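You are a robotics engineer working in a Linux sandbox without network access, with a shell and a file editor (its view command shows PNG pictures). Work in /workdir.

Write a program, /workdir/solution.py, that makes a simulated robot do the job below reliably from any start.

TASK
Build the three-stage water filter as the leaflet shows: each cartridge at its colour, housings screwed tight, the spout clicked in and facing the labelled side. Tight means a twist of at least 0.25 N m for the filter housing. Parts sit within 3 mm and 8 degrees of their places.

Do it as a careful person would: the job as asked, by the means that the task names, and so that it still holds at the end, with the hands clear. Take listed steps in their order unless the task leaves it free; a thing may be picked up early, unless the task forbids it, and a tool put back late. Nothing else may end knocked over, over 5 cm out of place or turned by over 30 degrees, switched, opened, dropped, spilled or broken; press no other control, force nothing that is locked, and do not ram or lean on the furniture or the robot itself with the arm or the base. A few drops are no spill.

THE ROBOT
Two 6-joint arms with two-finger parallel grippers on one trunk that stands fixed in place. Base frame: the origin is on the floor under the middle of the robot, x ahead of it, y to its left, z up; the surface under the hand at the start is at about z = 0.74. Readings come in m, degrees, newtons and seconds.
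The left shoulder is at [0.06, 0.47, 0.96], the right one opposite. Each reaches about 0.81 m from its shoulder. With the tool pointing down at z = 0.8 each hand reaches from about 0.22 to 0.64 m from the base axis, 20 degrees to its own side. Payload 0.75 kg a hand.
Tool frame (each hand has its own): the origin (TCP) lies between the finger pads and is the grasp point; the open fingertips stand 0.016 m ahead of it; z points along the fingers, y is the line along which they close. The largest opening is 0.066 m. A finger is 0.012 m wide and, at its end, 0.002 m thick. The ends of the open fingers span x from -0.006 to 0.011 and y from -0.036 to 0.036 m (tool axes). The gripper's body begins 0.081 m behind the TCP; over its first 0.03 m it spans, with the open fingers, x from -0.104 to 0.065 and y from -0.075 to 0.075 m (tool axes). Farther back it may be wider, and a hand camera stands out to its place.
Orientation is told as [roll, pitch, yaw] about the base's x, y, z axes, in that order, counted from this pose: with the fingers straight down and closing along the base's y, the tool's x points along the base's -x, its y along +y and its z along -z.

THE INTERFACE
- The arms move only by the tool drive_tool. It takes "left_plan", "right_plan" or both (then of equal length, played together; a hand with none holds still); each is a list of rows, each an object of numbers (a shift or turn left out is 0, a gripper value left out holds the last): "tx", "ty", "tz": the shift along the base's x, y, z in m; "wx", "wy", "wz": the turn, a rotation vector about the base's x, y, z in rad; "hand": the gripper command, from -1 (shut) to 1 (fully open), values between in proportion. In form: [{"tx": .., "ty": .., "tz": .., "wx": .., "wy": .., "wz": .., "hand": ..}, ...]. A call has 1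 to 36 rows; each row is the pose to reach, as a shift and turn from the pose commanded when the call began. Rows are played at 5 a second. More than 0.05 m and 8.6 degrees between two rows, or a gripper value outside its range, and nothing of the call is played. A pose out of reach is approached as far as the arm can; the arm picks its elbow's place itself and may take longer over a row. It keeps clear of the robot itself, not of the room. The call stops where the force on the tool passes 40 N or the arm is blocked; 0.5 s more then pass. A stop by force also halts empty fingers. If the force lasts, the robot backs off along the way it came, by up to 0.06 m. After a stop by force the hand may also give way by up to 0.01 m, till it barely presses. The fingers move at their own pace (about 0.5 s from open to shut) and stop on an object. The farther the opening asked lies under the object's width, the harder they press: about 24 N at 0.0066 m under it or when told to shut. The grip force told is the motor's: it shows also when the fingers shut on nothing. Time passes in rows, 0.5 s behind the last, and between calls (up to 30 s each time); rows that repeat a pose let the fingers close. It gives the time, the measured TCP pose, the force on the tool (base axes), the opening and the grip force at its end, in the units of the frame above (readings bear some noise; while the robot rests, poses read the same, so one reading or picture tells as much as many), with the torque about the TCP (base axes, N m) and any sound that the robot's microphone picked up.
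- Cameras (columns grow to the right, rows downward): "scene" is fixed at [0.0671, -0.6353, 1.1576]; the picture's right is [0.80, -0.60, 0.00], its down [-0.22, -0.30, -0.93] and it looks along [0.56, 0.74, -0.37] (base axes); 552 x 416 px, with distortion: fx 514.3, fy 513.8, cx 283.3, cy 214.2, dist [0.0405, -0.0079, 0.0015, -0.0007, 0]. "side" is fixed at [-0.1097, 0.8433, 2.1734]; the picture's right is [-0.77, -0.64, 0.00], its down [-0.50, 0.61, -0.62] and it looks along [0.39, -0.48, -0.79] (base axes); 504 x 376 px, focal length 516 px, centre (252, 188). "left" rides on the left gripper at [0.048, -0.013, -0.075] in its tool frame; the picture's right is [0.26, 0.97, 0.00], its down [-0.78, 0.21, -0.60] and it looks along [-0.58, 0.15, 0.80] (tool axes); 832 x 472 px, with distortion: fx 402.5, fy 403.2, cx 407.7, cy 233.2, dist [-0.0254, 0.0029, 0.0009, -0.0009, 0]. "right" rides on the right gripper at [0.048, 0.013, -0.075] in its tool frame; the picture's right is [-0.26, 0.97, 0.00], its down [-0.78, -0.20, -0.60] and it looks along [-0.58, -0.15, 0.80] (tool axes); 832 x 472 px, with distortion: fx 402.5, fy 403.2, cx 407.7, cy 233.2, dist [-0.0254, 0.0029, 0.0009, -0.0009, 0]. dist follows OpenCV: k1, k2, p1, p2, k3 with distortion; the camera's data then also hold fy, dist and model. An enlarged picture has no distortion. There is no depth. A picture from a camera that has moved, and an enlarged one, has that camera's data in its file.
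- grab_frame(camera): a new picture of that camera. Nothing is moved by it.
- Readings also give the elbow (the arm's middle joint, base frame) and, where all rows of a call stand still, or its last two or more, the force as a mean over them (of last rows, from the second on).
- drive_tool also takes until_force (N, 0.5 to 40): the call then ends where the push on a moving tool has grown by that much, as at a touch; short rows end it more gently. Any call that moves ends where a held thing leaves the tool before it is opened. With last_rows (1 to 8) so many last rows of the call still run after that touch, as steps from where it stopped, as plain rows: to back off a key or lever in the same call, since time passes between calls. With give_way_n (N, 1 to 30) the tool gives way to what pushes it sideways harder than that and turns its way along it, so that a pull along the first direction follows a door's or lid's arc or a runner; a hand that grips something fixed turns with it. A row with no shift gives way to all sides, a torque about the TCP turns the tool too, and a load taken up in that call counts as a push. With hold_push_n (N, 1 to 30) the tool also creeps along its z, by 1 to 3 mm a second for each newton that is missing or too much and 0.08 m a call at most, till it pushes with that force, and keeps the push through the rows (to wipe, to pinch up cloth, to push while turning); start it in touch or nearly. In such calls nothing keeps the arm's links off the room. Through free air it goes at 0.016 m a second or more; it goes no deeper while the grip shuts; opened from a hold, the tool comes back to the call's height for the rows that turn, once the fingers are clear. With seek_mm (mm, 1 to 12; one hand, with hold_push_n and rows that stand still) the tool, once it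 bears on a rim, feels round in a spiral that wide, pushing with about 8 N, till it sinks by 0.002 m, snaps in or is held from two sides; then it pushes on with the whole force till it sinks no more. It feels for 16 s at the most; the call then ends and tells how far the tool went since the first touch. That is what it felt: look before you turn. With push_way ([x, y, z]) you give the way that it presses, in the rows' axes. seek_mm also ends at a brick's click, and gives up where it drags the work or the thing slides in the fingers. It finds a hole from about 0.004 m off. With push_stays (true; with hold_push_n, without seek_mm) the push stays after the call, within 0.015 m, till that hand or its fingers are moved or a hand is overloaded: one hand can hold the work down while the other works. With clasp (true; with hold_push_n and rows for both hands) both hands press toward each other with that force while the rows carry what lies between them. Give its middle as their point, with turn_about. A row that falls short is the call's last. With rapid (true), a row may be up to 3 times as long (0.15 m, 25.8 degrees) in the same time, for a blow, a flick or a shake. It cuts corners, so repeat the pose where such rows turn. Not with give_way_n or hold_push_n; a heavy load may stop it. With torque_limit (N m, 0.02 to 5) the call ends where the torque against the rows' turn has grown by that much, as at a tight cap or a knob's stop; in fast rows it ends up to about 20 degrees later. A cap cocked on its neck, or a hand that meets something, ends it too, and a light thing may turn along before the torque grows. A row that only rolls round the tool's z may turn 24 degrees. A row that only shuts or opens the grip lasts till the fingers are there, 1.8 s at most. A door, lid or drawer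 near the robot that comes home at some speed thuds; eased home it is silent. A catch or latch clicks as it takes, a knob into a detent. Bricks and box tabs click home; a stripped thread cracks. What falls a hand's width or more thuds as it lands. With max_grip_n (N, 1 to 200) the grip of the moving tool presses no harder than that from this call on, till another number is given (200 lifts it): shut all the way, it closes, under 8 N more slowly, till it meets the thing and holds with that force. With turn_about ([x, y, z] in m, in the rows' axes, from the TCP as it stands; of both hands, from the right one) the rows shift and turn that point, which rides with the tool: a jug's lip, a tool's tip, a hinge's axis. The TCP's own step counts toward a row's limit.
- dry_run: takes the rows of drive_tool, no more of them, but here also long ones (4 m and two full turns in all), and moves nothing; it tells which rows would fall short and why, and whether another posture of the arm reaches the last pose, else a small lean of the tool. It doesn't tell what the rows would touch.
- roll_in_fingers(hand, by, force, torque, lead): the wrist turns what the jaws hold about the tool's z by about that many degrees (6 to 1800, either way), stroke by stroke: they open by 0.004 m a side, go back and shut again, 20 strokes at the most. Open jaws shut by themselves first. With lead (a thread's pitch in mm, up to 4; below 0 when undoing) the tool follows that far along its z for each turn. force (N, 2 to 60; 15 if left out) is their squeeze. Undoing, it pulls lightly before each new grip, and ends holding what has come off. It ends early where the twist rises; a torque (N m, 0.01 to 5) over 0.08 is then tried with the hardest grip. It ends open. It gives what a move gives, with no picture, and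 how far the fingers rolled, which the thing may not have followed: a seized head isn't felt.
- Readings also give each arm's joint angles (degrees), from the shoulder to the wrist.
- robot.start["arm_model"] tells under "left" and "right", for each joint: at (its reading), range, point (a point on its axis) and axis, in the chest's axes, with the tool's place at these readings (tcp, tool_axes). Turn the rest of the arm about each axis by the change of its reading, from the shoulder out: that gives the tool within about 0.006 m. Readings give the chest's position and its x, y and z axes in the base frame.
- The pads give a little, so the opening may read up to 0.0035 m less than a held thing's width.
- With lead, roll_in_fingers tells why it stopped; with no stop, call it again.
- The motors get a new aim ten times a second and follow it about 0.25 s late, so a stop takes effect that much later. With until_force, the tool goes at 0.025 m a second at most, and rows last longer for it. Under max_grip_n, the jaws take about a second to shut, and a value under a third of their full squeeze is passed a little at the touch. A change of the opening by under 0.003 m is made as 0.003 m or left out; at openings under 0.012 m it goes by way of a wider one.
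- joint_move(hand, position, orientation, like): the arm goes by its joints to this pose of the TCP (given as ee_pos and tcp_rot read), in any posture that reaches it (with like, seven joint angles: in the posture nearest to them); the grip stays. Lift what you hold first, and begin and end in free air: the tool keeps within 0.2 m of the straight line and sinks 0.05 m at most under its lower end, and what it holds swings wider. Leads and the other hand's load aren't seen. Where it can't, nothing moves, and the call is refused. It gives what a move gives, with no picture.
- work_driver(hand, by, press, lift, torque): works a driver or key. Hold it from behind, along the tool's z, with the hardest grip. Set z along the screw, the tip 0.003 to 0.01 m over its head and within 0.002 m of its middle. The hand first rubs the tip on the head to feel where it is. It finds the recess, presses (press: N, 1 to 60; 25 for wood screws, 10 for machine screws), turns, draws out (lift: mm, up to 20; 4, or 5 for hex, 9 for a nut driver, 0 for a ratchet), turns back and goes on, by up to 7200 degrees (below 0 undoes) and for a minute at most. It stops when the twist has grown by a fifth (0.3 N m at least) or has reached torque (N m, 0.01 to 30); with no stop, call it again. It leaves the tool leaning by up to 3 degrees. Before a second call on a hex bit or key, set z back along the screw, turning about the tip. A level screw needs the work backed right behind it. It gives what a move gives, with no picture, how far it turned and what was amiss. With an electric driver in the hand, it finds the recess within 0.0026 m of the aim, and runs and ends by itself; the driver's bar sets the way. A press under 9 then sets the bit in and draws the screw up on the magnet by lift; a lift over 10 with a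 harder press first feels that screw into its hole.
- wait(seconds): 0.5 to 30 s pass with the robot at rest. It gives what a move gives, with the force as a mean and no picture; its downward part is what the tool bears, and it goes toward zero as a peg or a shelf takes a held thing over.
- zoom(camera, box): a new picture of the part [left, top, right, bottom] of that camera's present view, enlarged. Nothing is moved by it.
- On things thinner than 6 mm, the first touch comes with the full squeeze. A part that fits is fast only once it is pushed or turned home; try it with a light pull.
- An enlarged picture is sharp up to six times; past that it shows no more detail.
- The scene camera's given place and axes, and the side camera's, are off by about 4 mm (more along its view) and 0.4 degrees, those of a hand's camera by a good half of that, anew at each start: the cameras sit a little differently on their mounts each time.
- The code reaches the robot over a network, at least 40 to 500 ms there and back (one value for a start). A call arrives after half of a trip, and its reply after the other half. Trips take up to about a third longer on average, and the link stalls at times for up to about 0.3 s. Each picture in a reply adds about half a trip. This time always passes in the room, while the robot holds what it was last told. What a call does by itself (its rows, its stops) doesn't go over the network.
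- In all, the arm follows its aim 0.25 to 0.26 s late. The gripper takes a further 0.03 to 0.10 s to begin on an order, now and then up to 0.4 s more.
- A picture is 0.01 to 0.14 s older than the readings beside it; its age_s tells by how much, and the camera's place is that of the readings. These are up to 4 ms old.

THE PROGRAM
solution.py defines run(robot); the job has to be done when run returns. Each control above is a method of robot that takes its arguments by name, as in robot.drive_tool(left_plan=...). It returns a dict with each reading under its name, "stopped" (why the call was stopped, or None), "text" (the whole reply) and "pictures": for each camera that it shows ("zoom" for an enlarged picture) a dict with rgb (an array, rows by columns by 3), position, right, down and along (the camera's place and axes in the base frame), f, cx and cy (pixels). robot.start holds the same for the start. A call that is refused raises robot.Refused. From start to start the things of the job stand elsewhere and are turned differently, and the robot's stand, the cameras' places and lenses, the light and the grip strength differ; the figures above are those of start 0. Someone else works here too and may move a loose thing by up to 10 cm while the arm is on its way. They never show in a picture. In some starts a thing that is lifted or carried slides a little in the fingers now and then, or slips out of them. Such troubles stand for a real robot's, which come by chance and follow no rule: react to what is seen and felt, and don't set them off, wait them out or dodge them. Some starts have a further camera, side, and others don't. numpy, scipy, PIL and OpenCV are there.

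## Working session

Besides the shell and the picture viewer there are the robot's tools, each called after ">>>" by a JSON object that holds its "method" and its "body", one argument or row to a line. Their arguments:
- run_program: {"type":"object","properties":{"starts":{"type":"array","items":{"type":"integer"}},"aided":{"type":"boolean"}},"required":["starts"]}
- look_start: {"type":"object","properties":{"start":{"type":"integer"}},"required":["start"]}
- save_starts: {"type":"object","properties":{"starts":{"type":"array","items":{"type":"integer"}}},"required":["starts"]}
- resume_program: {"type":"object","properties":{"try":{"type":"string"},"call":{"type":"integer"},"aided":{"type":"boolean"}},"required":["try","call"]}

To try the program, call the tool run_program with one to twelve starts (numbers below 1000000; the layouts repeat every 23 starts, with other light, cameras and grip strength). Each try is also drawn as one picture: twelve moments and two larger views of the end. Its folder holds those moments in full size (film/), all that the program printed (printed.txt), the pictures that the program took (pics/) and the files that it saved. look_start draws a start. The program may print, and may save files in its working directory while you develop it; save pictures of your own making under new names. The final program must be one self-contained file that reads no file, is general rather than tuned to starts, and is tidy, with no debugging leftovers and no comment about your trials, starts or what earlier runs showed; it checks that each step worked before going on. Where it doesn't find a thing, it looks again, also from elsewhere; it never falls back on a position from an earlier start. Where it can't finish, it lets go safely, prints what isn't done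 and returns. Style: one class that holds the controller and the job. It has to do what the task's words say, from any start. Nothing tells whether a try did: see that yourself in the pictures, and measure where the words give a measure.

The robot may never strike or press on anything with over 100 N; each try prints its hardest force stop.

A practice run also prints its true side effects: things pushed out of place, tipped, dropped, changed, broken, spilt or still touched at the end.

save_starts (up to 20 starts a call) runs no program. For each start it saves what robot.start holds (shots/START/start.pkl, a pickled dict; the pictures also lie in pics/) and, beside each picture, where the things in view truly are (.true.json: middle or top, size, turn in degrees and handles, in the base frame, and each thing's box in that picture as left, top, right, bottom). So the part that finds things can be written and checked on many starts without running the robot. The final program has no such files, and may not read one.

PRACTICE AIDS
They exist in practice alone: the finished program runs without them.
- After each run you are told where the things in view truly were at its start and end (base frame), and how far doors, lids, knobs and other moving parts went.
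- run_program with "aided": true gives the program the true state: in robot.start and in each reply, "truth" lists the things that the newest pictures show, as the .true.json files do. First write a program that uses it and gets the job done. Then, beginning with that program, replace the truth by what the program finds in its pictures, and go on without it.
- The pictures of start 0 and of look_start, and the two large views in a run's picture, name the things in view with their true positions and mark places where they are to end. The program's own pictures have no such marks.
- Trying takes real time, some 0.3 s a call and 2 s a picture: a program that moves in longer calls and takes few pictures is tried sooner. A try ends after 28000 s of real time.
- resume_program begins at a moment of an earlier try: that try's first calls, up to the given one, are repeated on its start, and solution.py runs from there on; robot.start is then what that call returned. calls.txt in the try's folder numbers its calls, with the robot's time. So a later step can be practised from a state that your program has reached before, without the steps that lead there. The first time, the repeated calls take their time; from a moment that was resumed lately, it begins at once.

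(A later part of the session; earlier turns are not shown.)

```bash
cd /workdir && cat src/10_geometry.py src/20_arm.py src/30_dots.py src/40_kinds.py
```

```text
"""Builds the three-stage water filter.

The hand cameras calibrate both arms on the holes in the base's necks. The base is slid within reach, and each part
is found by its outline, gripped, measured again in the fingers, put on and checked. Lengths are in metres.
"""
from contextlib import suppress
from itertools import islice
from types import SimpleNamespace as Record

import cv2
import numpy as np
from scipy import ndimage
from scipy.spatial import cKDTree
from scipy.spatial.transform import Rotation

MM, DEG = 0.001, np.pi / 180
X, Y, Z = 0, 1, 2
UP = np.array([0.0, 0.0, 1.0])
TABLE = 0.74
inverse = np.linalg.inv


# Poses are 4 x 4 matrices; most functions also take stacks of them.

def rot(axis, angle):
    R = np.zeros(np.shape(angle) + (3, 3))
    i, j = (axis + 1) % 3, (axis + 2) % 3
    R[..., axis, axis] = 1
    R[..., i, i] = R[..., j, j] = np.cos(angle)
    R[..., j, i], R[..., i, j] = np.sin(angle), -np.sin(angle)
    return R


def turn(vector):
    return Rotation.from_rotvec(vector).as_matrix()


def xyz(x, y, z):
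    return np.stack(np.broadcast_arrays(x, y, z), -1).astype(float)


def pose(axes=np.eye(3), place=(0, 0, 0)):
    T = np.zeros(np.broadcast_shapes(np.shape(axes)[:-2], np.shape(place)[:-1]) + (4, 4))
    T[..., :3, :3], T[..., :3, 3], T[..., 3, 3] = axes, place, 1
    return T


def flat_pose(place):
    """The pose on the table for x, y and yaw."""
    x, y, yaw = np.moveaxis(np.asarray(place), -1, 0)
    return pose(rot(Z, yaw), xyz(x, y, TABLE))


def flat_place(T):
    return np.r_[T[:2, 3], bearing(T[:, X])]


def apply(T, points):
    if np.ndim(points) == 1:
        return T[..., :3, :3] @ points + T[..., :3, 3]
    return points @ np.swapaxes(T[..., :3, :3], -1, -2) + T[..., None, :3, 3]


def moved(T, step):
    """T shifted by the step's first three numbers and turned about its own origin by any further ones."""
    step = np.asarray(step, float)
    axes = turn(step[..., 3:]) @ T[..., :3, :3] if step.shape[-1] > 3 else T[..., :3, :3]
    return pose(axes, T[..., :3, 3] + step[..., :3])


def gap(A, B):
    """The step that takes pose B to pose A."""
    twist = Rotation.from_matrix(A[..., :3, :3] @ np.swapaxes(B[..., :3, :3], -1, -2)).as_rotvec()
    return np.concatenate([A[..., :3, 3] - B[..., :3, 3], twist], -1)


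def norm(v):
    return np.sqrt(dot(v, v))


def dot(a, b):
    return np.einsum("...i,...i", a, b)


def unit(v):
    return v / (norm(v)[..., None] + 1e-12)


def bearing(v):
    return np.arctan2(v[..., 1], v[..., 0])


def tilt(T):
    return np.arccos(np.clip(T[..., Z, Z], -1, 1))


def wrap(angle):
    return (angle + np.pi) % (2 * np.pi) - np.pi


def circle(count):
    angles = np.arange(count) * 2 * np.pi / count
    return xyz(np.cos(angles), np.sin(angles), 0)


def linearised(function, x, step=1e-6):
    values = function(x + step * np.vstack([np.zeros(len(x)), np.eye(len(x))])).reshape(len(x) + 1, -1)
    return values[0], (values[1:] - values[0]).T / step


def damped_step(J, miss, damping):
    return np.linalg.solve(J.T @ J + np.eye(J.shape[1]) * np.square(damping), J.T @ miss)


def filled(path):
    """The postures, with more of them in between."""
    return np.vstack([path[0]] + [np.linspace(a, b, int(abs(b - a).max() / (2 * DEG)) + 2)[1:]
                                  for a, b in zip(path, path[1:])])


# Solids stand for things in tests of clearance and of lines of sight. They are given in millimetres.

def block(low, high):
    low, high = np.multiply(low, MM), np.multiply(high, MM)
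    return Record(frame=pose(place=(low + high) / 2), half=(high - low) / 2, round=False)


def rod(start, end, radius, bore=None):
    start, end = np.multiply(start, MM), np.multiply(end, MM)
    along = end - start
    inner = -radius if bore is None else bore
    return Record(frame=pose(rot(Z, bearing(along)) @ rot(Y, np.arccos(unit(along)[Z])), (start + end) / 2), round=True,
                  half=np.array([(radius - inner) / 2 * MM, (radius + inner) / 2 * MM, norm(along) / 2]))


def placed(solids, T):
    return [Record(frame=T @ solid.frame, half=solid.half, round=solid.round) for solid in solids]


def distance_to(solids, points, limit=0.08):
    """Each point's signed distance from the nearest solid, up to the limit."""
    flat = np.reshape(points, (-1, 3))
    low, high = flat.min(0, initial=9), flat.max(0, initial=-9)
    least = np.full(len(flat), float(limit))
    for solid in solids:
        middle = solid.frame[:3, 3]
        if norm(middle - np.clip(middle, low, high)) < solid.half.sum() + limit:
            x, y, z = abs(solid.frame[:3, :3].T @ (flat - middle).T)
            if solid.round:
                beyond = np.array([abs(np.sqrt(x * x + y * y) - solid.half[Y]) - solid.half[X], z - solid.half[Z]])
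            else:
                beyond = np.array([x, y, z]) - solid.half[:, None]
            least = np.minimum(least, norm(np.maximum(beyond, 0).T) + np.minimum(beyond.max(0), 0))
    return least.reshape(np.shape(points)[:-1])


def skin(solids):
    """Points spread over the solids."""
    square = np.round(circle(8))
    return np.vstack([apply(solid.frame, (circle(8) * solid.half[:2].sum() if solid.round else square * solid.half) + z * UP)
                      for solid in solids for z in np.linspace(-1, 1, int(solid.half[Z] / 0.014) + 2) * solid.half[Z]])

# The arms. A posture is six joint angles, the wrist always bent the same way.

SIDE = {"left": 1, "right": -1}
OTHER = {"left": "right", "right": "left"}
JOINT_SIGNS = {"left": np.array([-1, 1, 1, -1, 1, -1]), "right": np.ones(6)}
UPPER_ARM, CRANK, FOREARM, HAND = 0.30585, 11.22 * DEG, 0.3, 0.1997
JOINT_RANGE = np.array([[-120, -60, 36, -150, 14, -171], [120, 66, 160, 150, 116, 171]]) * DEG
DOWN = np.diag([-1.0, 1.0, -1.0])
WIDE = 0.066
COMPLIANCE = np.array([0.37, 0.155, 0.17, 0.7, 0.5, 1.5]) * DEG
FRICTION = np.array([0.22, 0.1, 0.15, 0.17, 0.15, 0.25]) * DEG
LOAD_FRICTION = 0.53
# An arm's unknown errors: joint offsets, shift and tilt of the shoulder, shift and turn of the camera.
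ERROR_SPREAD = np.r_[np.array([0.9, 0.5, 0.5, 2.5, 1.5, 2.5]) * DEG, [2 * MM] * 3, [0.3 * DEG] * 2,
                     [2.5 * MM] * 3, [0.2 * DEG] * 3]
CAMERA_MOUNT = {"left": pose(turn(np.array([-31.16, -23.97, 72.42]) * DEG), [0.0477, -0.01263, -0.0751]),
                "right": pose(turn(np.array([-25.67, -33.36, 100.77]) * DEG), [0.0477, 0.01263, -0.0751])}
# A finger's sections from its tip back: z, least and greatest x, thickness.
FINGER = np.array([[16, -4, 10, 3], [-4, -13, 14, 11], [-42, -29, 23, 30], [-81, -30, 25, 42]]) * MM
FINGERTIP = np.array([2, 0, 9]) * MM
# Balls that fill the gripper's rail, its cameras and the wrist: x, y, z, radius.
PALM = np.array([[x, y, -94, 14] for x in (-25, -4, 17) for y in range(-64, 65, 16)]
                + [[50, y, z, 18] for y in (-13, 13) for z in (-84, -104)]
                + [[x, y, z, 18] for x in (-52, -75, -98) for y in (-9, 9) for z in (-104, -126)]
                + [[0, 0, z, 40] for z in (-135, -170, -200)]) * MM
GRIPPER = [block((-115, -80, -240), (70, 80, -75)), block((-30, -70, -75), (25, 70, 16))]


def shoulder(hand):
    return np.array([0.06, 0.47 * SIDE[hand], 0.96])


def tool_axes(heading, lean, roll=0.0):
    """The tool pointing down, its tip leant toward the heading; at roll 0 the camera is underneath."""
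    return rot(Z, heading) @ rot(Y, np.pi - lean) @ rot(Z, roll)


def chain(hand, q):
    """The tool's pose, and a point on and the direction of each joint's axis."""
    q = np.moveaxis(q, -1, 0)
    waist = rot(Z, q[0])
    elbow = shoulder(hand) + (waist @ rot(Y, q[1] + CRANK))[..., Z] * UPPER_ARM
    top = np.broadcast_to(shoulder(hand), elbow.shape)
    forearm = waist @ rot(Y, q[1] + q[2]) @ rot(Z, q[3])
    wrist = elbow + forearm[..., Z] * FOREARM
    tool = forearm @ rot(Y, q[4]) @ rot(Z, q[5])
    return (pose(tool, wrist + tool[..., Z] * HAND), np.stack([top, top, elbow, wrist, wrist, wrist], -2),
            np.stack([waist[..., Z], waist[..., Y], waist[..., Y], forearm[..., Z], forearm[..., Y], tool[..., Z]], -2))


def forward(hand, q):
    return chain(hand, q)[0]


def jacobian(hand, q, point=(0, 0, 0)):
    T, points, axes = chain(hand, q)
    return np.vstack([np.cross(axes, apply(T, point) - points).T, axes.T])


def joints_for(hand, T):
    """The posture for a tool pose; a pose out of reach gives a straight elbow, which is out of range."""
    wrist = T[..., :3, 3] - T[..., :3, Z] * HAND - shoulder(hand)
    bend = np.arccos(np.clip((dot(wrist, wrist) - UPPER_ARM ** 2 - FOREARM ** 2) / (2 * UPPER_ARM * FOREARM), -1, 1))
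    upper = (np.arctan2(norm(wrist[..., :2]), wrist[..., Z])
             - np.arctan2(FOREARM * np.sin(bend), UPPER_ARM + FOREARM * np.cos(bend)))
    M = rot(Y, -upper - bend) @ rot(Z, -bearing(wrist)) @ T[..., :3, :3]
    return np.stack([bearing(wrist), upper - CRANK, bend + CRANK, bearing(M[..., Z]), tilt(M),
                     np.arctan2(M[..., Z, Y], -M[..., Z, X])], -1)


def joint_margin(q):
    return np.minimum(q - JOINT_RANGE[0], JOINT_RANGE[1] - q).min(-1)


def joint_loads(hand, q, force):
    """Torques on the joints from the links' weight and from a force on the tool."""
    T, points, axes = chain(hand, q)
    top, elbow, wrist = np.moveaxis(points, -2, 0)[1:4]
    return sum(dot(axes, np.cross(at[..., None, :] - points, load)) * (np.arange(6) < carriers)
               for load, at, carriers in ((-7.7 * UP, 0.32 * top + 0.68 * elbow, 2),
                                          (-7.3 * UP, 0.4 * elbow + 0.6 * wrist, 3),
                                          (-7.4 * UP, apply(T, [-0.006, 0, -0.115]), 6), (force, T[..., :3, 3], 6)))


def mount(hand, errors):
    lean = rot(X, errors[..., 9]) @ rot(Y, errors[..., 10])
    return pose(lean, shoulder(hand) + errors[..., 6:9] - lean @ shoulder(hand))


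def true_tool(hand, q, errors):
    return mount(hand, errors) @ forward(hand, q + errors[..., :6])


def true_camera(hand, q, errors):
    return true_tool(hand, q, errors) @ moved(CAMERA_MOUNT[hand], errors[..., 11:17])


def finger_balls(opening):
    balls = []
    for z in np.array([14, 9, 2, -7, -18, -31, -46, -64]) * MM:
        low, high, thickness = (np.interp(-z, -FINGER[:, 0], column) for column in FINGER.T[1:])
        radius = thickness / 2
        balls += [[x, side * (opening / 2 + radius), z, radius]
                  for side in (-1, 1) for x in np.linspace(low + 0.8 * radius, high - 0.8 * radius, 3)]
    return np.array(balls)



# Pictures. A view is an undistorted picture with its camera's pose and matrix.

def project(view, points, camera=None):
    local = apply(inverse(view.camera if camera is None else camera), points)
    return local[..., :2] / np.maximum(local[..., 2:], 0.003) * view.focus + view.centre


def on_level(view, pixels, height):
    """Where the pixels' rays meet a level plane, and the depth there."""
    rays = np.c_[(pixels - view.centre) / view.focus, np.ones(len(pixels))] @ view.camera[:3, :3].T
    depth = (height - view.camera[Z, 3]) / rays[:, Z]
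    return view.camera[:3, 3] + rays * depth[:, None], depth


def sample(image, pixels):
    """The image's values at the pixels; zero outside it."""
    rows = pixels.astype(np.float32).reshape(-1, pixels.shape[-2], 2)
    return cv2.remap(image, rows, None, cv2.INTER_LINEAR).reshape(pixels.shape[:-1] + image.shape[2:])


# The base's frame has x along the necks toward the socket and the labels at -y.

NECKS = np.array([-108, -24, 60]) * MM
SOCKET, LABELS = 125 * MM, -39 * MM
DECK, NECK_TOP, SPIGOT_TOP = 29 * MM, 45 * MM, 61 * MM
HOLES = np.vstack([np.vstack([circle(6) * 15 * MM + [x, 0, NECK_TOP], [x, 0, SPIGOT_TOP]]) for x in NECKS])


def dark_dots(view):
    """Small dark blobs on a pale ground, as rows of column, row and radius."""
    grey = view.rgb.mean(2, np.float32)
    sigmas = 1.1 * 1.3 ** np.arange(9)
    blurred = np.array([cv2.GaussianBlur(grey, (0, 0), sigma) for sigma in sigmas])
    response = (blurred[1:] - blurred[:-1]) / (blurred[1:] + 20)
    dots = []
    for k, v, u in zip(*np.nonzero((response == ndimage.maximum_filter(response, 3)) & (response > 0.025))):
        radius = 1.6 * sigmas[k]
        if min(u, v, grey.shape[1] - 1 - u, grey.shape[0] - 1 - v) < radius + 1:
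            continue
        patch = response[k, v - 1:v + 2, u - 1:u + 2]
        mixed = (patch[2, 2] + patch[0, 0] - patch[2, 0] - patch[0, 2]) / 4
        curvature = np.array([[patch[1] @ [1, -2, 1], mixed], [mixed, patch[:, 1] @ [1, -2, 1]]])
        if np.linalg.det(curvature) <= 0.12 * np.trace(curvature) ** 2:
            continue
        ground = sample(view.rgb, [u, v] + circle(16)[:, :2] * (1.45 * radius + 1))
        colour = np.median(ground, 0)
        if blurred[0, v, u] < 0.85 * np.percentile(ground.mean(1), 25) and colour.min() > max(55, 0.7 * colour.max()):
            slope = np.array([patch[1, 2] - patch[1, 0], patch[2, 1] - patch[0, 1]]) / 2
            dots.append([*([u, v] - np.linalg.solve(curvature, slope)), radius])
    return np.array(dots).reshape(-1, 3)


def hexagons(view, dots):
    """Groups of dots that lie like a neck's six holes: middle, first spoke (both complex) and the dots' numbers."""
    places, depth = on_level(view, dots[:, :2], TABLE + NECK_TOP)
    radius = dots[:, 2] * depth / view.focus[0]
    numbers = np.nonzero((depth < 0.6) & (radius > 1 * MM) & (radius < 3.5 * MM))[0]
    z = places[numbers, X] + 1j * places[numbers, Y]
    spokes = circle(6) @ [1, 1j, 0]
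    found = []
    for i, j in cKDTree(places[numbers, :2]).query_pairs(19 * MM):
        for side in (1, 5):
            middle = z[i] + (z[j] - z[i]) * spokes[side]
            spoke = z[i] - middle
            for tolerance in (6 * MM, 4 * MM, 3 * MM):
                distance = abs((middle + spoke * spokes)[:, None] - z)
                near, nearest = distance.min(1) < tolerance, distance.argmin(1)
                if near.sum() < 4 or not 11 * MM < abs(spoke) < 19 * MM:
                    break
                middle, spoke = np.linalg.lstsq(np.c_[np.ones(6), spokes][near], z[nearest[near]], rcond=None)[0]
            else:
                found.append((near.sum() - 300 * distance.min(1)[near].mean(), middle, spoke,
                              np.where(near, numbers[nearest], -1)))
    kept = []
    for _, *hexagon in sorted(found, key=lambda entry: -entry[0]):
        if all(abs(hexagon[0] - other[0]) > 0.04 for other in kept):
            kept.append(hexagon)
    return kept[:5]


def fit_holes(view, camera, dots, holes, seen):
    """Refines the camera's pose in the base's frame from pairs of holes and dots; None if too few pair up."""
    for tolerance in (5, 3, 1.5, 1.2):
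        for _ in range(3):
            miss, J = linearised(lambda x: (project(view, HOLES[holes], moved(camera, x)) - dots[seen]) / 0.2, np.zeros(6))
            information = J.T @ J + np.diag([400] * 3 + [25] * 3)
            camera = moved(camera, -np.linalg.solve(information, J.T @ miss))
        distance, nearest = cKDTree(dots).query(project(view, HOLES, camera))
        holes = np.nonzero(distance < tolerance)[0]
        seen = nearest[holes]
        if len(holes) < 10:
            return None
    spread = inverse(information) + np.diag([0.2 * MM] * 3 + [0.06 * DEG] * 3) ** 2
    return Record(camera=camera, weight=np.linalg.cholesky(inverse(spread)).T, score=len(holes))


def labelled(view, camera):
    """Whether the deck, if the camera is at that pose, is orange at the last neck's label and nowhere else."""
    points = xyz(NECKS[2] + np.arange(-15, 12) * 7 * MM, [[LABELS], [-LABELS]], DECK)
    red, _, blue = np.moveaxis(sample(view.rgb, project(view, points, camera)) + 1.0, -1, 0)
    orange, seen = (blue < 0.68 * red) & (red > 50), shown(view, points, camera)
    away = norm(points - [NECKS[2], LABELS, DECK])
    label, rest = orange[seen & (away < 22 * MM)], orange[seen & (away > 30 * MM)]
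    return label.sum() > max(1, 0.5 * len(label)) and len(rest) > 10 and rest.mean() < 0.12


def sight_base(view):
    """The camera's pose in the base's frame, from the necks' holes and the orange label; None if they aren't seen."""
    dots = dark_dots(view)
    groups, sightings = hexagons(view, dots), []
    for middle, end, way in ((a, b, way) for a in groups for b in groups for way in (1, -1)):
        along = way * (end[0] - middle[0])
        if not 0.065 < abs(along) < 0.105:
            continue
        origin = middle[0] - NECKS[1] * along / abs(along)
        pairs = [(7 * neck + (k + round(np.angle(spoke / along) * 3 / np.pi)) % 6, numbers[k])
                 for neck, (_, spoke, numbers) in ((1, middle), (1 + way, end)) for k in range(6) if numbers[k] >= 0]
        sighting = fit_holes(view, inverse(flat_pose([origin.real, origin.imag, np.angle(along)])) @ view.camera,
                             dots[:, :2], *np.transpose(pairs))
        if sighting and labelled(view, sighting.camera):
            sightings.append(sighting)
    return max(sightings, key=lambda sighting: sighting.score, default=None)


# Outlines are given in millimetres. Each row holds a point, the edge's direction there, the normals of the two faces
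# that meet in it, and a radius if the edge is the flank of a tube around that point.

def tube(path, radius):
    points, along = (path[1:] + path[:-1]) / 2, unit(np.diff(path, axis=0))
    return np.vstack([np.c_[points * MM, way * along, np.zeros((len(points), 6)), np.full(len(points), radius * MM)]
                      for way in ((1, -1) if radius else (1,))])


def lathe(profile, x=0, count=16):
    """A turned shape. Its profile of radii and heights runs up the outside; the two ends only give directions."""
    profile, out, rows = np.array(profile, float), circle(count), []
    slopes = np.diff(profile, axis=0)
    normals = [unit(out * rise - UP * spread) for spread, rise in slopes]
    for (radius, z), below, above in zip(profile[1:], normals, normals[1:]):
        rows.append(np.c_[(out * radius + [x, 0, z]) * MM, np.cross(UP, out), below, above, np.zeros(count)])
    for (radius, z), (spread, rise) in zip(profile, slopes):
        if spread == 0 and rise > 5:
            rows.append(tube(xyz(x, 0, z + np.linspace(0, rise, int(rise / 8) + 2)), radius))
    return np.vstack(rows)


def rectangle(middle, length, width, step):
    corners = np.add(middle, xyz([-1, 1, 1, -1, -1], [-1, -1, 1, 1, -1], 0) * [length / 2, width / 2, 0])
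    return np.vstack([tube(np.linspace(a, b, int(norm(b - a) / step) + 2), 0) for a, b in zip(corners, corners[1:])])


RED, ORANGE, BLUE, BLACK, WHITE, GREY, WOOD, CHROME = range(8)


def patches(*groups):
    """Points behind which the picture should show a colour."""
    return np.vstack([np.c_[points * MM, np.full(len(points), colour)] for colour, points in groups])


def kind_of(name, solids, grips=(), **traits):
    """Turns are those that leave a thing looking the same. Lift is how far above the table it may rest, and grain the
    step of the search for it. Grips are pairs of a cost and poses of the tool; their depths tell how far they bring the
    fingertips past the thing. Lowered onto the base at one of its places, its foot meets what guides it at the height
    entry, is let go at release, and is home at seat."""
    kind = Record(**{**dict(name=name, solids=solids, marks=skin(solids), turns=pose()[None], slants=pose()[None],
                            rests=[pose()], lift=6 * MM, grain=6 * MM), **traits})
    if grips:
        kind.costs, kind.holds = map(np.array, zip(*((cost, hold) for cost, group in grips for hold in group)))
        marks = apply(inverse(kind.holds), kind.marks)
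        kind.depths = FINGER[0, 0] - marks[..., Z].min(1, where=abs(marks[..., X]) < 0.025, initial=-11 * MM)
    return kind


def lying(height, radius):
    return pose(rot(X, np.pi / 2), [0, height / 2 * MM, radius * MM])


def holds(point, leans, pad=(0, 0, 0)):
    """Poses of the tool that bring a place between its pads to the point."""
    lean, roll = (angles.ravel() * DEG for angles in np.meshgrid(leans, [0, 180]))
    return pose(tool_axes(0, lean, roll), np.multiply(point, MM)) @ pose(place=np.multiply(pad, -MM))


def barrel_grips(heights):
    """A low grip leaves room for a slip; a shallow one fits beside things."""
    return ([(0.012 * z, holds((0, 0, z), range(0, 91, 10))) for z in heights]
            + [(1.7, holds((0, 0, z), (60, 75, 90), (3, 0, 10))) for z in (15, 45, 80)])


def centre(kind, T):
    return apply(T, kind.height / 2 * UP)


SPINS = pose(rot(Z, np.arange(0, 360, 10) * DEG))
ACROSS = rot(Z, np.pi / 2)
QUARTER = np.linspace(0, np.pi / 2, 7)
PIPE = np.vstack([xyz(0, 0, np.linspace(48, 110, 10)), xyz(28 - 28 * np.cos(QUARTER), 0, 116.3 + 28 * np.sin(QUARTER)),
                  xyz(43.5 + 18.5 * np.sin(QUARTER), 0, 125.8 + 18.5 * np.cos(QUARTER)), xyz(62, 0, [118, 111, 104])])
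# A ring is held by its wall, so that it stays round. It squares itself to pads that come at a slant.
WALL = np.array([-26.5, 0, 2.25])
SLANTS = pose(rot(Y, -np.arange(0, 31, 10) * DEG), WALL * MM) @ pose(place=-WALL * MM)
RING = kind_of("sealing ring", [rod((0, 0, 0), (0, 0, 4.5), 28.7, 24.3)], turns=SPINS, slants=SLANTS, lift=11 * MM,
               places=NECKS[::-1], width=4.5 * MM, height=4.5 * MM, entry=46 * MM, release=46 * MM, seat=DECK, opening=14 * MM,
               grips=[(0, pose(ACROSS, WALL * MM) @ holds((0, 0, 0), range(-40, 41, 10), (3, 0, 12.5)))],
               edges=tube(circle(24)[np.arange(25) % 24] * 26.7 + 2.25 * UP, 2.25),
               colours=patches((RED, circle(16) * 26.5 + 2.25 * UP)))
CARTRIDGES = [kind_of(name + " cartridge", [rod((0, 0, 0), (0, 0, 92), 19.4)], turns=SPINS, rests=[pose(), lying(92, 19)],
                      width=39 * MM, height=92 * MM, entry=SPIGOT_TOP, release=NECK_TOP, seat=NECK_TOP, opening=60 * MM,
                      places=[x], grips=barrel_grips((80, 62)), slants=pose(rot(X, [0, np.pi]), xyz(0, 0, [0, 92 * MM])),
                      edges=lathe([(8, 0), (19.4, 0), (19, 6.4), (19, 85.6), (19.4, 92), (7.8, 92), (7.8, 83)]),
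                      colours=patches((colour, xyz(0, 0, np.arange(10, 83, 8)))))
              for x, name, colour in zip(NECKS, ("white", "black", "orange"), (WHITE, BLACK, ORANGE))]
HOUSING = kind_of("housing", [rod((0, 0, 0), (0, 0, 115), 27.8)], turns=SPINS, rests=[pose(), lying(115, 28)],
                  width=56 * MM, height=115 * MM, entry=137 * MM, release=36 * MM, seat=34 * MM, opening=WIDE,
                  places=NECKS, grips=barrel_grips((104, 94, 84, 72)),
                  edges=lathe([(24.5, 9), (24.5, 0), (27.9, 0), (27.4, 13.3), (27.4, 93), (27.6, 112), (24.8, 115), (0, 115)]),
                  colours=patches((BLUE, circle(8) * 18 + 110 * UP), (BLUE, circle(8) * 27 + 7 * UP)))
SPOUT = kind_of("spout", [rod((0, 0, 0), (0, 0, 18), 6), rod((0, 0, 18), (0, 0, 43), 10)]
                + [rod(PIPE[a], PIPE[b], 4.3) for a, b in ((0, 10), (10, 13), (13, 16), (16, 18), (18, 22), (22, 26))],
                rests=[pose(), lying(149, 7), lying(149, 7) @ SPINS[18]], width=9 * MM, height=149 * MM,
                entry=48 * MM, release=31 * MM, seat=30 * MM, opening=26 * MM, places=[SOCKET],
                grips=[(0, holds((9, 0, 122), range(-40, 41, 10)))]
                + [(cost, pose(ACROSS, np.multiply(point, MM)) @ holds((0, 0, 0), np.r_[-90:-30:10, 40:91:10], (3, 0, 11)))
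                   for cost, point in ((1, (0, 0, 75)), (1, (0, 0, 100)), (1.5, (62, 0, 111)))],
                edges=np.vstack([lathe([(6, 1), (6, 18), (9.8, 18), (9.8, 42.6), (4.6, 46)], count=8), tube(PIPE, 4.3)]),
                colours=patches((CHROME, xyz(0, 0, np.arange(5, 45, 9))), (CHROME, PIPE[1::3])))
SLEEVE = kind_of("spout's sleeve", [rod((0, 0, 0), (0, 0, 18), 9.5)])
TRAY = kind_of("tray", [block((-135, -105, 0), (135, 105, 4))]
               + [block((x - 2, -105, 0), (x + 2, 105, 14)) for x in (-133, 133)]
               + [block((-135, y - 2, 0), (135, y + 2, 14)) for y in (-103, 103)],
               lift=0, grain=12 * MM, height=14 * MM, edges=rectangle((0, 0, 13), 270, 210, 20),
               colours=patches((GREY, rectangle((0, 0, 8), 240, 180, 60)[:, :3] / MM),
                               (WOOD, rectangle((0, 0, 8), 310, 250, 70)[:, :3] / MM)))
BASE = kind_of("base", [block((-150, -50, 0), (150, 50, 29)), rod((125, 0, 29), (125, 0, 48), 12)]
               + [rod((x, 0, 29), (x, 0, top), radius) for x in NECKS / MM for radius, top in ((23.5, 44), (6, 61))],
               lift=0, grain=8 * MM, height=61 * MM,
               edges=np.vstack([rectangle((0, 0, 28.5), 294, 94, 25), lathe([(11.7, 29), (11.7, 48), (7.7, 48), (6, 45)], 125)]
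                               + [lathe([(23.5, 29), (23.5, 42), (20.5, 45), (6, 45), (6, 59)], x, 12) for x in NECKS / MM]
                               + [rectangle((x, LABELS / MM, 29), 50, 11, 10) for x in NECKS / MM]),
               colours=patches((GREY, rectangle((0, 10, 29), 270, 56, 50)[:, :3] / MM),
                               (WOOD, rectangle((0, 0, 29), 360, 160, 70)[:, :3] / MM)))
# The table, the robot's stand, and the slope at the table's far side behind which the leaflet stands.
ROOM = [block((140, -650, 640), (950, 650, 740)), block((-200, -650, 640), (190, 650, 835)),
        *placed([block((0, -270, 0), (150, 270, 310))], pose(rot(Y, 29 * DEG), [0.715, 0, TABLE]))]
UNSEEN = [block((140, -650, 640), (950, 650, 895))]
```

```bash
cd /workdir && cat src/50_outline.py src/55_slide.py src/60_motion.py
```

```text
# Finding things by their outlines and colours.

def free_of_fingers(view, tool, opening):
    free = np.ones(view.rgb.shape[:2], np.uint8)
    for side in (-1, 1):
        corners = [[[x, side * (opening / 2 + y), z] for x in (low, high) for y in (0, thickness)]
                   for z, low, high, thickness in FINGER]
        pixels = project(view, apply(tool, np.array(corners))).astype(np.int32)
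        for k in range(len(FINGER) - 1):
            cv2.fillConvexPoly(free, cv2.convexHull(pixels[k:k + 2].reshape(-1, 2)), 0)
    return cv2.erode(free, np.ones((7, 7)), borderValue=0)


def shown(view, points, camera=None):
    return sample(view.free, project(view, points, camera)) > 0.5


def hidden(solids, points, eye):
    along = points[:, None] + unit(eye - points)[:, None] * np.geomspace(4 * MM, 0.16, 24)[:, None]
    return (distance_to(solids, along, 0) < -0.7 * MM).any(1)


def ramp(value, low, high):
    return np.clip((value - low) / (high - low), 0, 1)


def log_light(view):
    return np.log(cv2.GaussianBlur(view.rgb.astype(np.float32), (0, 0), 0.9) + 15)


def features(view):
    """Maps of how well each colour shows, and of the distance to the nearest edge of each of eight directions."""
    if not hasattr(view, "colours"):
        light = log_light(view)
        red, green, blue = np.moveaxis(light, -1, 0)
        warmth = red - blue
        dx, dy = cv2.Sobel(light, -1, 1, 0) / 8, cv2.Sobel(light, -1, 0, 1) / 8
        slope, zoom = np.sqrt(((dx + 1j * dy) ** 2).mean(-1)), view.focus[0] / 400
        glitter = cv2.GaussianBlur(np.minimum(abs(slope) * zoom, 0.06), (0, 0), 2 * zoom)
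        maps = [ramp(red - 2 * green + blue, 0.12, 0.3) * ramp(warmth, 0.1, 0.3),
                ramp(warmth, 0.65, 0.95) * ramp(green - blue, 0.2, 0.35), ramp(warmth, -0.22, -0.45),
                ramp(red, 4.8, 4.3) * ramp(warmth, -0.5, -0.3), ramp(abs(warmth - 0.1), 0.45, 0.3) * ramp(green, 4.2, 4.6),
                ramp(abs(warmth), 0.3, 0.18), ramp(warmth, 0.15, 0.3),
                ramp(abs(warmth - 0.12), 0.4, 0.22) * ramp(glitter, 0.015, 0.04)]
        view.colours = (np.array(maps) * 255).astype(np.uint8)
        edges = cv2.Canny(*((part * 1000).astype(np.int16) for part in (slope.real, slope.imag)), 14, 28, L2gradient=True)
        gaps = [cv2.distanceTransform((~((edges > 0) & (np.cos(2 * np.angle(slope) - k * np.pi / 4) > 0.75))).astype(np.uint8),
                                      cv2.DIST_L2, 3) for k in range(8)]
        view.gaps = np.minimum(gaps, 255).round().astype(np.uint8)
    return view.colours, view.gaps


def outline(edges, T, view):
    """The edges' points, their pixels, their normals in the picture, and whether they face the camera."""
    middles, along, below, above, radius = np.split(edges, [3, 6, 9, 12], 1)
    to_eye = apply(inverse(T), view.camera[:3, 3])[..., None, :] - middles
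    aside = np.cross(along, to_eye)
    sine = np.minimum(radius / (norm(aside)[..., None] + 1e-9), 1)
    aside = unit(aside)
    points = middles + radius * (np.sqrt(1 - sine ** 2) * aside + sine * np.cross(aside, along))
    camera = inverse(T) @ view.camera
    pixels = project(view, points, camera)
    normals = unit(project(view, points + 0.1 * MM * along, camera) - pixels) @ [[0, -1], [1, 0]]
    return apply(T, points), pixels, normals, (dot(below, to_eye) >= 0) | (dot(above, to_eye) >= 0)


def cells(view, pixels):
    columns, rows = np.moveaxis(np.round(pixels).clip(0, np.array(view.free.shape[::-1]) - 1).astype(int), -1, 0)
    return rows, columns


def colour_match(kind, poses, views):
    """The share of the kind's colours that the views show at each pose."""
    found, count = 0, 0.3 * len(kind.colours)
    for view in views:
        rows, columns = cells(view, project(view, kind.colours[:, :3], inverse(poses) @ view.camera))
        free = view.free[rows, columns]
        found = found + (features(view)[0][kind.colours[:, 3].astype(int), rows, columns] * free).sum(-1) / 255
        count = count + free.sum(-1)
    return found / count


def edge_match(edges, poses, views, tolerance, screens=None):
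    """The share of the edges that the views show at each pose, beyond what they show by chance a little to the side."""
    found, count = 0, 0.15 * len(edges)
    sidesteps = np.array([0, -1, 1, -2, 2]) * (4 * MM + 2 * tolerance)
    for view in views:
        points, pixels, normals, usable = outline(edges, poses, view)
        usable &= view.free[cells(view, pixels)] > 0
        if screens:
            usable &= ~hidden(screens, points, view.camera[:3, 3])
        scale = view.focus[0] / norm(points - view.camera[:3, 3])
        rows, columns = cells(view, pixels + np.multiply.outer(sidesteps, normals * scale[..., None]))
        gaps = features(view)[1][np.round(bearing(normals) * 8 / np.pi).astype(int) % 8, rows, columns]
        found, count = found + (usable * np.exp(-(gaps / (1 + tolerance * scale)) ** 2)).sum(-1), count + usable.sum(-1)
    chance = found[1:].mean(0)
    return (found[0] - chance) / (count - chance)


def best_poses(kind, views, posed, guesses, steps, random):
    """Whittles guesses down to the poses that best explain the views, the best first."""
    for fineness in np.geomspace(0.8, 0.22, 12):
        poses = posed(guesses)
        colour = np.concatenate([colour_match(kind, part, views) for part in np.array_split(poses, len(poses) // 4000 + 1)])
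        kept = np.argsort(-colour)[:np.clip(len(poses) // 6, 2500, 12000)]
        edges = kind.edges[::len(kind.edges) // int(25 / fineness) + 1] if len(views) > 1 else kind.edges
        score = (0.2 + colour[kept]) * np.concatenate([edge_match(edges, poses[part], views, kind.grain * fineness)
                                                       for part in np.array_split(kept, len(kept) // 2000 + 1)])
        kept = kept[np.argsort(-score)]
        firsts = np.unique(np.round(guesses[kept, :2] / steps[:2] / 3), axis=0, return_index=True)[1]
        kept = kept[np.sort(firsts)[:int(130 * fineness)]]
        jitter = random.normal(size=(30, len(kept), len(steps))) ** 3 * 0.6 * fineness * steps
        guesses = np.vstack([guesses[kept], *(guesses[kept] + jitter)])
    return poses[kept]


def sunk(kind, poses, ground):
    """How far a thing at each pose would have to rise to lie on top of the table and of those solids."""
    grid = xyz(*np.mgrid[0.15:0.8:0.004, -0.65:0.65:0.004], 0)
    heights = np.full(grid.shape[:2], TABLE + 0.16)
    for _ in range(25):
        heights = np.maximum(heights - distance_to(ground, grid + heights[..., None] * UP).clip(0), TABLE)
    marks = apply(poses, kind.marks[::len(kind.marks) // 70 * 2 + 1])
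    cells = np.round((marks - grid[0, 0])[..., :2] / 0.004).astype(int).clip(0, np.array(heights.shape) - 1)
    return (heights[cells[..., X], cells[..., Y]] - marks[..., Z]).max(-1)


def resting_poses(kind, rest, views, middle, reach, ground, random):
    """Likely poses of a thing that rests that way near the middle. Given a ground of solids, it may lie askew on them."""
    low, high, sway = (-0.05, 0.06, 0.25) if ground else (0, kind.lift, 0)

    def posed(values):
        lift, pitch, roll, slide = values[:, 3:].T
        return (flat_pose(values[:, :3]) @ pose(rot(X, sway * pitch), xyz(0, 0, lift.clip(low, high) + rest[Z, 3]))
                @ pose(rot(Y, sway * roll), xyz(0, sway * slide, 0)) @ moved(rest, -rest[Z, 3] * UP))

    count = int((reach / kind.grain) ** 2 * (3 if kind.turns is SPINS and tilt(rest) < 0.5 else 25) + 1000) * (5 if ground else 1)
    spots = np.sqrt(random.random((count, 1))) * reach * rot(Z, random.uniform(0, 7, count))[:, :2, X] + middle[:2]
    guesses = np.c_[spots, random.uniform([-np.pi, 0], [np.pi, high], (count, 2)), random.laplace(0, [1, 1.5, 0], (count, 3))]
    if ground:
        guesses[count // 4:, 3] += sunk(kind, posed(guesses[count // 4:]), ground)
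    return best_poses(kind, views, posed, guesses, [kind.grain / 2, kind.grain / 2, 0.1, 3 * MM, 0.35, 0.8, 0.02], random)


def slipped_poses(kind, tool, grasp, views, random):
    """Likely poses of a held thing that may have slid, swung and rolled between the pads."""
    def posed(values):
        x, z, swing, roll = values.T
        return tool @ pose(rot(Y, swing), xyz(x, 0, z)) @ grasp @ pose(rot(Z, roll))

    guesses = random.normal(size=(2500, 4)) * random.uniform(0.3, 2, (2500, 1)) * [10 * MM, 10 * MM, 12 * DEG, 12 * DEG]
    return best_poses(kind, views, posed, guesses, [2 * MM, 2 * MM, 3 * DEG, 5 * DEG], random)


def refine(edges, T, views, screens, spread, reach=4 * MM):
    """Draws the outline onto the strongest edges within reach. The spread tells how far each of the pose's three shifts
    and three turns may be off."""
    start, ruler = T, np.linspace(-1, 1, 49)
    lights = [log_light(view) for view in views]
    clear = [~hidden(screens, outline(edges, T, view)[0], view.camera[:3, 3]) for view in views]
    for window in np.geomspace(reach, 0.8 * MM, 6):
        slopes, misses = [], []
        for view, light, usable in zip(views, lights, clear):
            points, pixels, normals, facing = outline(edges, T, view)
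            scale = view.focus[0] / norm(points - view.camera[:3, 3])
            span = 2 + window * scale
            profile = sample(light, pixels[:, None] + np.outer(span, ruler)[..., None] * normals[:, None])
            strength = ndimage.gaussian_filter1d(norm(np.gradient(profile, ruler, axis=1)), 1.2) / span[:, None]
            peaks = strength * (strength == ndimage.maximum_filter1d(strength, 5)) * (1 - ruler ** 2)
            usable = usable & facing & shown(view, points)
            weight = usable * np.sqrt(ramp(peaks.max(1), 0.01, 0.05)) / (0.4 + 0.25 * MM * scale)
            J = linearised(lambda x: dot(project(view, apply(moved(T, x) @ inverse(T), points)), normals), np.zeros(6))[1]
            slopes.append(J * weight[:, None])
            misses.append(ruler[peaks.argmax(1)] * span * weight)
        J, miss, drift = np.vstack(slopes), np.concatenate(misses), gap(T, start)
        step, trust = drift, np.ones(len(miss))
        for _ in range(5):
            step = damped_step(J * trust[:, None], (miss + J @ drift) * trust, 2 / np.asarray(spread))
            trust = 1 / np.hypot(1, (miss - J @ (step - drift)) * MM / window)
        T = moved(start, step)
    return T


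# Sliding the base by a neck.

SLIDE_WAYS, SLIDE_LENGTHS = circle(18), np.arange(1, 11) * 0.01
PIVOT = 0.11


def overreach(places):
    """By how much a base at those places is too far: each neck has to be under one upright hand and within the reach
    of both leaning ones, and the socket under the right hand. That is easy only with the labels toward the robot."""
    spots = apply(flat_pose(places), xyz(np.r_[NECKS, SOCKET], 0, 0))[..., :2]
    left, right = (norm(spots - shoulder(hand)[:2]) for hand in SIDE)
    turned = np.maximum(abs(wrap(np.asarray(places)[..., 2] + np.pi / 2)) - 45 * DEG, 0)
    return np.concatenate([np.minimum(left, right)[..., :3] - 0.555, np.maximum(left, right)[..., :3] - 0.675,
                           right[..., 3:] - 0.545], -1).max(-1) + 0.08 * turned


def slide_results(places, chart):
    """Where the base ends and how bad that is, by length, neck and way. The chart holds the room all over the table."""
    spread = (1,) * (np.ndim(places) - 1)
    necks, ways = NECKS.reshape(3, 1, *spread, 1), SLIDE_WAYS[:, :2].reshape(-1, *spread, 2)
    path = [np.broadcast_to(places, (3, len(ways), *np.shape(places)))]
    doable = []
    for step in np.diff(SLIDE_LENGTHS, prepend=0):
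        lever = necks * rot(Z, path[-1][..., 2])[..., :2, X]
        neck = path[-1][..., :2] + lever + step * ways
        across = ways @ [[0, -1], [1, 0]]
        yaw = path[-1][..., 2] + step * dot(lever, across) / (PIVOT ** 2 + dot(lever, lever))
        path.append(np.concatenate([neck - necks * rot(Z, yaw)[..., :2, X], yaw[..., None]], -1))
        share = 1 / np.hypot(1, dot(lever, across) / PIVOT)
        doable.append(np.any([(norm(out + lean * across) < 0.61) & (abs(dot(out, across)) * share < 0.42)
                              for out in (neck - shoulder(hand)[:2] for hand in SIDE) for lean in (-0.14, 0, 0.14)], 0))
    discs = np.vstack([xyz(np.arange(-100, 101, 25), 0, 50), xyz([-150, -150, 150, 150], [-50, 50, -50, 50], 0)]) * MM
    cells = np.round((apply(flat_pose(path), discs) + [0, 1, 0]) / 0.004).astype(int).clip(0)
    room = (chart[cells[..., X].clip(0, len(chart) - 1), cells[..., Y]] - discs[:, 2]).min(-1)
    barred = np.cumsum((room[1:] < np.minimum(room[0] - 3 * MM, 0.018)) | ~np.array(doable), 0) > 0
    cost = np.maximum(overreach(path[1:]), -0.02) + 0.4 * np.maximum(0.04 - room[1:], 0)
    return np.array(path[1:]), np.where(barred, np.inf, cost)


HOVER, PITCH = 28 * MM, 4 * MM


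class FilterBuilder:
    """The controller and the job. A step that goes wrong raises RuntimeError, and its part is tried afresh."""

    def __init__(self, robot):
        self.robot, self.random = robot, np.random.default_rng(0)
        self.troubles = (RuntimeError, ValueError, robot.Refused)
        self.room, self.things, self.parts, self.base = ROOM + UNSEEN, [], [], None
        self.sightings, self.base_places, self.drag = [], [], 16.0
        self.disturbed, self.snapped, self.lost = False, False, None
        self.arms = {hand: Record(hand=hand, errors=np.zeros(17), camera_offsets=[], opening=WIDE, held=None, visited=[])
                     for hand in SIDE}
        self.read(robot.start)
        for arm in self.arms.values():
            arm.first_view = self.develop(arm, robot.start["pictures"][arm.hand])
            arm.command = arm.q

    # Moving the arms

    def read(self, reply):
        self.snapped |= "snap" in str(reply.get("heard"))
        weight = np.array([8.0] * 3 + [1.0] * 3)
        for hand, arm in self.arms.items():
            q = np.delete(reply[hand + "_joint angles"], 2) * JOINT_SIGNS[hand] * DEG
            axes = Rotation.from_euler("xyz", reply[hand + "_tcp_rot"], degrees=True).as_matrix() @ DOWN
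            arm.read_pose = pose(axes, reply[hand + "_ee_pos"])
            arm.q = q + damped_step(jacobian(hand, q) * weight[:, None], gap(arm.read_pose, forward(hand, q)) * weight, 1)
            arm.width = reply[hand + "_width"]
        return reply

    def tool(self, arm, q=None):
        return true_tool(arm.hand, arm.q if q is None else q, arm.errors)

    def posture(self, arm, T):
        return joints_for(arm.hand, inverse(mount(arm.hand, arm.errors)) @ T) - arm.errors[:6]

    def lead(self, arm, q, way, push=np.zeros(3)):
        """The command at which the soft joints, moving that way, come to rest at q while the tool pushes so hard."""
        give = COMPLIANCE * joint_loads(arm.hand, q, -push)
        return q - give + way * (FRICTION + LOAD_FRICTION * abs(give))

    def anchor(self, arm):
        """Sets the commanded pose outright, where it isn't known."""
        arm.goal, arm.way = np.clip(arm.q, *JOINT_RANGE), np.zeros(6)
        command = self.lead(arm, arm.goal, 0)
        T = forward(arm.hand, command)
        angles = Rotation.from_matrix(T[:3, :3] @ DOWN).as_euler("xyz", degrees=True)
        like = np.insert(command * JOINT_SIGNS[arm.hand] / DEG, 2, 0)
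        with suppress(self.robot.Refused):
            self.read(self.robot.joint_move(hand=arm.hand, position=T[:3, 3].tolist(), orientation=angles.tolist(),
                                            like=like.tolist()))
            arm.command = command

    def play(self, arm, commands, **options):
        for first in range(0, len(commands), 36):
            part = np.array(commands[first:first + 36])
            steps = gap(forward(arm.hand, part), forward(arm.hand, arm.command))
            rows = [dict(zip(("tx", "ty", "tz", "wx", "wy", "wz"), step), hand=2 * arm.opening / WIDE - 1)
                    for step in steps.tolist()]
            stop = self.read(self.robot.drive_tool(**{arm.hand + "_plan": rows}, **options))["stopped"]
            arm.command = arm.q if stop else part[-1]
            if stop:
                self.anchor(arm)
                raise RuntimeError(stop)

    def follow(self, arm, path, speed, push=np.zeros(3), **options):
        """Takes the arm through the postures, easing in and out."""
        path = filled([arm.goal, *path])
        if joint_margin(path).min() < -2 * DEG:
            raise RuntimeError("a move would leave the arm's reach")
        ways = [arm.way]
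        for step in np.diff(path, axis=0):
            ways.append(np.clip(ways[-1] + step / (0.15 * DEG), -1, 1))
        commands = filled([arm.command, *self.lead(arm, path[1:], np.array(ways[1:]), push)])
        poses = forward(arm.hand, commands)
        steps = gap(poses[1:], poses[:-1])
        time = np.r_[0, np.cumsum(np.maximum(norm(steps[:, :3]) / 0.044, norm(steps[:, 3:]) / (8 * DEG)) + 1e-9)]
        pace = np.convolve(np.ones(int(time[-1] / speed) + 1), np.ones(3 if time[-1] > 0.4 else 1))
        moments = np.cumsum(np.r_[pace, 0]) / pace.sum() * time[-1]
        arm.goal, arm.way = path[-1], ways[-1]
        self.play(arm, np.transpose([np.interp(moments, time, joint) for joint in commands.T]), **options)

    def line(self, arm, start, end):
        step = gap(end, start)
        count = int(max(norm(step[:3]) / 0.01, norm(step[3:]) / (4 * DEG))) + 2
        return self.posture(arm, moved(start, np.linspace(0, 1, count)[1:, None] * step))

    def glide(self, arm, T, speed=0.4, **options):
        self.follow(arm, self.line(arm, self.tool(arm, arm.goal), T), speed, **options)

    def shift(self, arm, step, speed=0.4, **options):
        self.glide(arm, moved(self.tool(arm, arm.goal), step), speed, **options)

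    def settle(self, arm, T, tip=np.zeros(3), tolerance=0.9 * MM):
        """Nudges the arm, mainly at the wrist, which sticks least, till a point on the tool is where T would have it."""
        freedom, weight = np.array([0.1, 0.4, 0.1, 1, 1, 1]), np.array([1, 1, 0.5, 0.02, 0.02, 0.02])
        for nudges in range(10):
            now = self.tool(arm)
            miss = np.r_[apply(T, tip) - apply(now, tip), gap(T, now)[3:]] * weight
            if norm(miss[:3]) < tolerance * (1 + nudges / 10):
                break
            J = jacobian(arm.hand, arm.q, tip) * weight[:, None] * freedom
            self.follow(arm, [arm.goal + 1.5 / (2 + nudges) * freedom * damped_step(J, miss, 0.004)], 0.4)

    def grip(self, arm, opening):
        arm.opening = opening
        self.play(arm, [arm.command] * 2)

    # Keeping clear

    def obstacles(self, arm, ignore=(), alone=False):
        solids, other = list(self.room), self.arms[OTHER[arm.hand]]
        if not alone:
            T, joints, _ = chain(other.hand, other.q)
            solids += placed(GRIPPER, T) + [rod(a / MM, b / MM, 45) for a, b in zip(joints[1:3], joints[2:4])]
        for thing in self.things:
            if not any(thing is spared for spared in (arm.held, *ignore)):
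                solids += placed(thing.kind.solids, thing.pose)
        return solids

    def surroundings(self, part):
        """What stands on or beside the table, apart from the part."""
        return ROOM[1:] + [solid for thing in self.things if thing is not part for solid in placed(thing.kind.solids, thing.pose)]

    def clearance(self, arm, postures, opening=None, ignore=(), working=False):
        """How far the arm and its load are from all else. In working postures the fingertips may touch down, and neither
        the load counts nor the other arm, which will make way."""
        T, joints, _ = chain(arm.hand, postures + arm.errors[:6])
        balls = np.vstack([PALM, finger_balls(arm.width if opening is None else opening)])
        if arm.held and not working:
            balls = np.vstack([balls, np.insert(apply(arm.grasp, arm.held.kind.marks), 3, 0, 1)])
        raised = working * np.clip(balls[:, [Z]] + 4 * MM, 0, 9 * MM) * UP
        forearm = np.linspace(joints[..., 2, :], joints[..., 3, :], 8, axis=-2)
        points = apply(mount(arm.hand, arm.errors), np.concatenate([apply(T, balls[:, :3]) + raised, forearm], -2))
        return (distance_to(self.obstacles(arm, ignore, working), points) - np.r_[balls[:, 3], [0.04] * 8]).min(-1)

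    def ease(self, arm, tools, back, opening, ignore):
        """How well the arm can come to each tool pose from that far back: near 1 is comfortably, 0 only just."""
        postures = self.posture(arm, moved(tools, np.multiply.outer([0, 0.5, 1], back + 0 * tools[..., :3, 3])))
        ease = joint_margin(postures).min(0) / (7 * DEG)
        inside = ease > 0
        room = self.clearance(arm, postures[:, inside], opening, ignore, working=True).min(0)
        ease[inside] = np.minimum(ease[inside], room / (5 * MM))
        return np.tanh(ease)

    def route(self, arm, goal):
        """A way to the posture, raised as far as it needs to be to stay clear; None if there is none."""
        ends, best, least = np.array([arm.goal, goal]), None, np.inf
        for attempt in range(60):
            out = self.random.normal(UP, 0.25, (2, 3)) * self.random.uniform(0, 3 * MM * attempt, (2, 1))
            near = self.posture(arm, moved(self.tool(arm, ends), out))
            near = np.where(joint_margin(near)[:, None] > 0, near, ends)
            rise = self.random.uniform(0.2, 1, (2, 1)) * min(attempt, 35) * DEG
            high = np.clip(near + rise * np.array([[0, -1, 0, 0, np.cos(q[3]), 0] for q in near]), *JOINT_RANGE)
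            path = filled([arm.goal, near[0], *high, near[1], goal])
            room = self.clearance(arm, path)
            gone = np.r_[0, np.cumsum(norm(np.diff(forward(arm.hand, path)[:, :3, 3], axis=0)))]
            wanted = np.minimum(room[0] + 0.1 * gone, room[-1] + 0.1 * (gone[-1] - gone)) - 1 * MM
            lack = (np.minimum(wanted, 0.035 if arm.held else 0.022) - room).max()
            if lack <= 0:
                return path
            if lack < least and room.min() > min(room[0] - 1 * MM, room[-1] - 1 * MM, 8 * MM):
                best, least = path, lack
        return best

    def travel(self, arm, T):
        path = self.route(arm, self.posture(arm, T))
        if path is None:
            raise RuntimeError("there is no clear way for the arm")
        self.follow(arm, path, 0.7 if arm.held else 1)

    def park(self, arm):
        rest = pose(tool_axes(0, 0), [0.3, 0.48 * SIDE[arm.hand], 1.02])
        if norm(gap(rest, self.tool(arm))[:3]) > 0.03:
            self.travel(arm, rest)

    def make_way(self, arm):
        self.park(self.arms[OTHER[arm.hand]])
```

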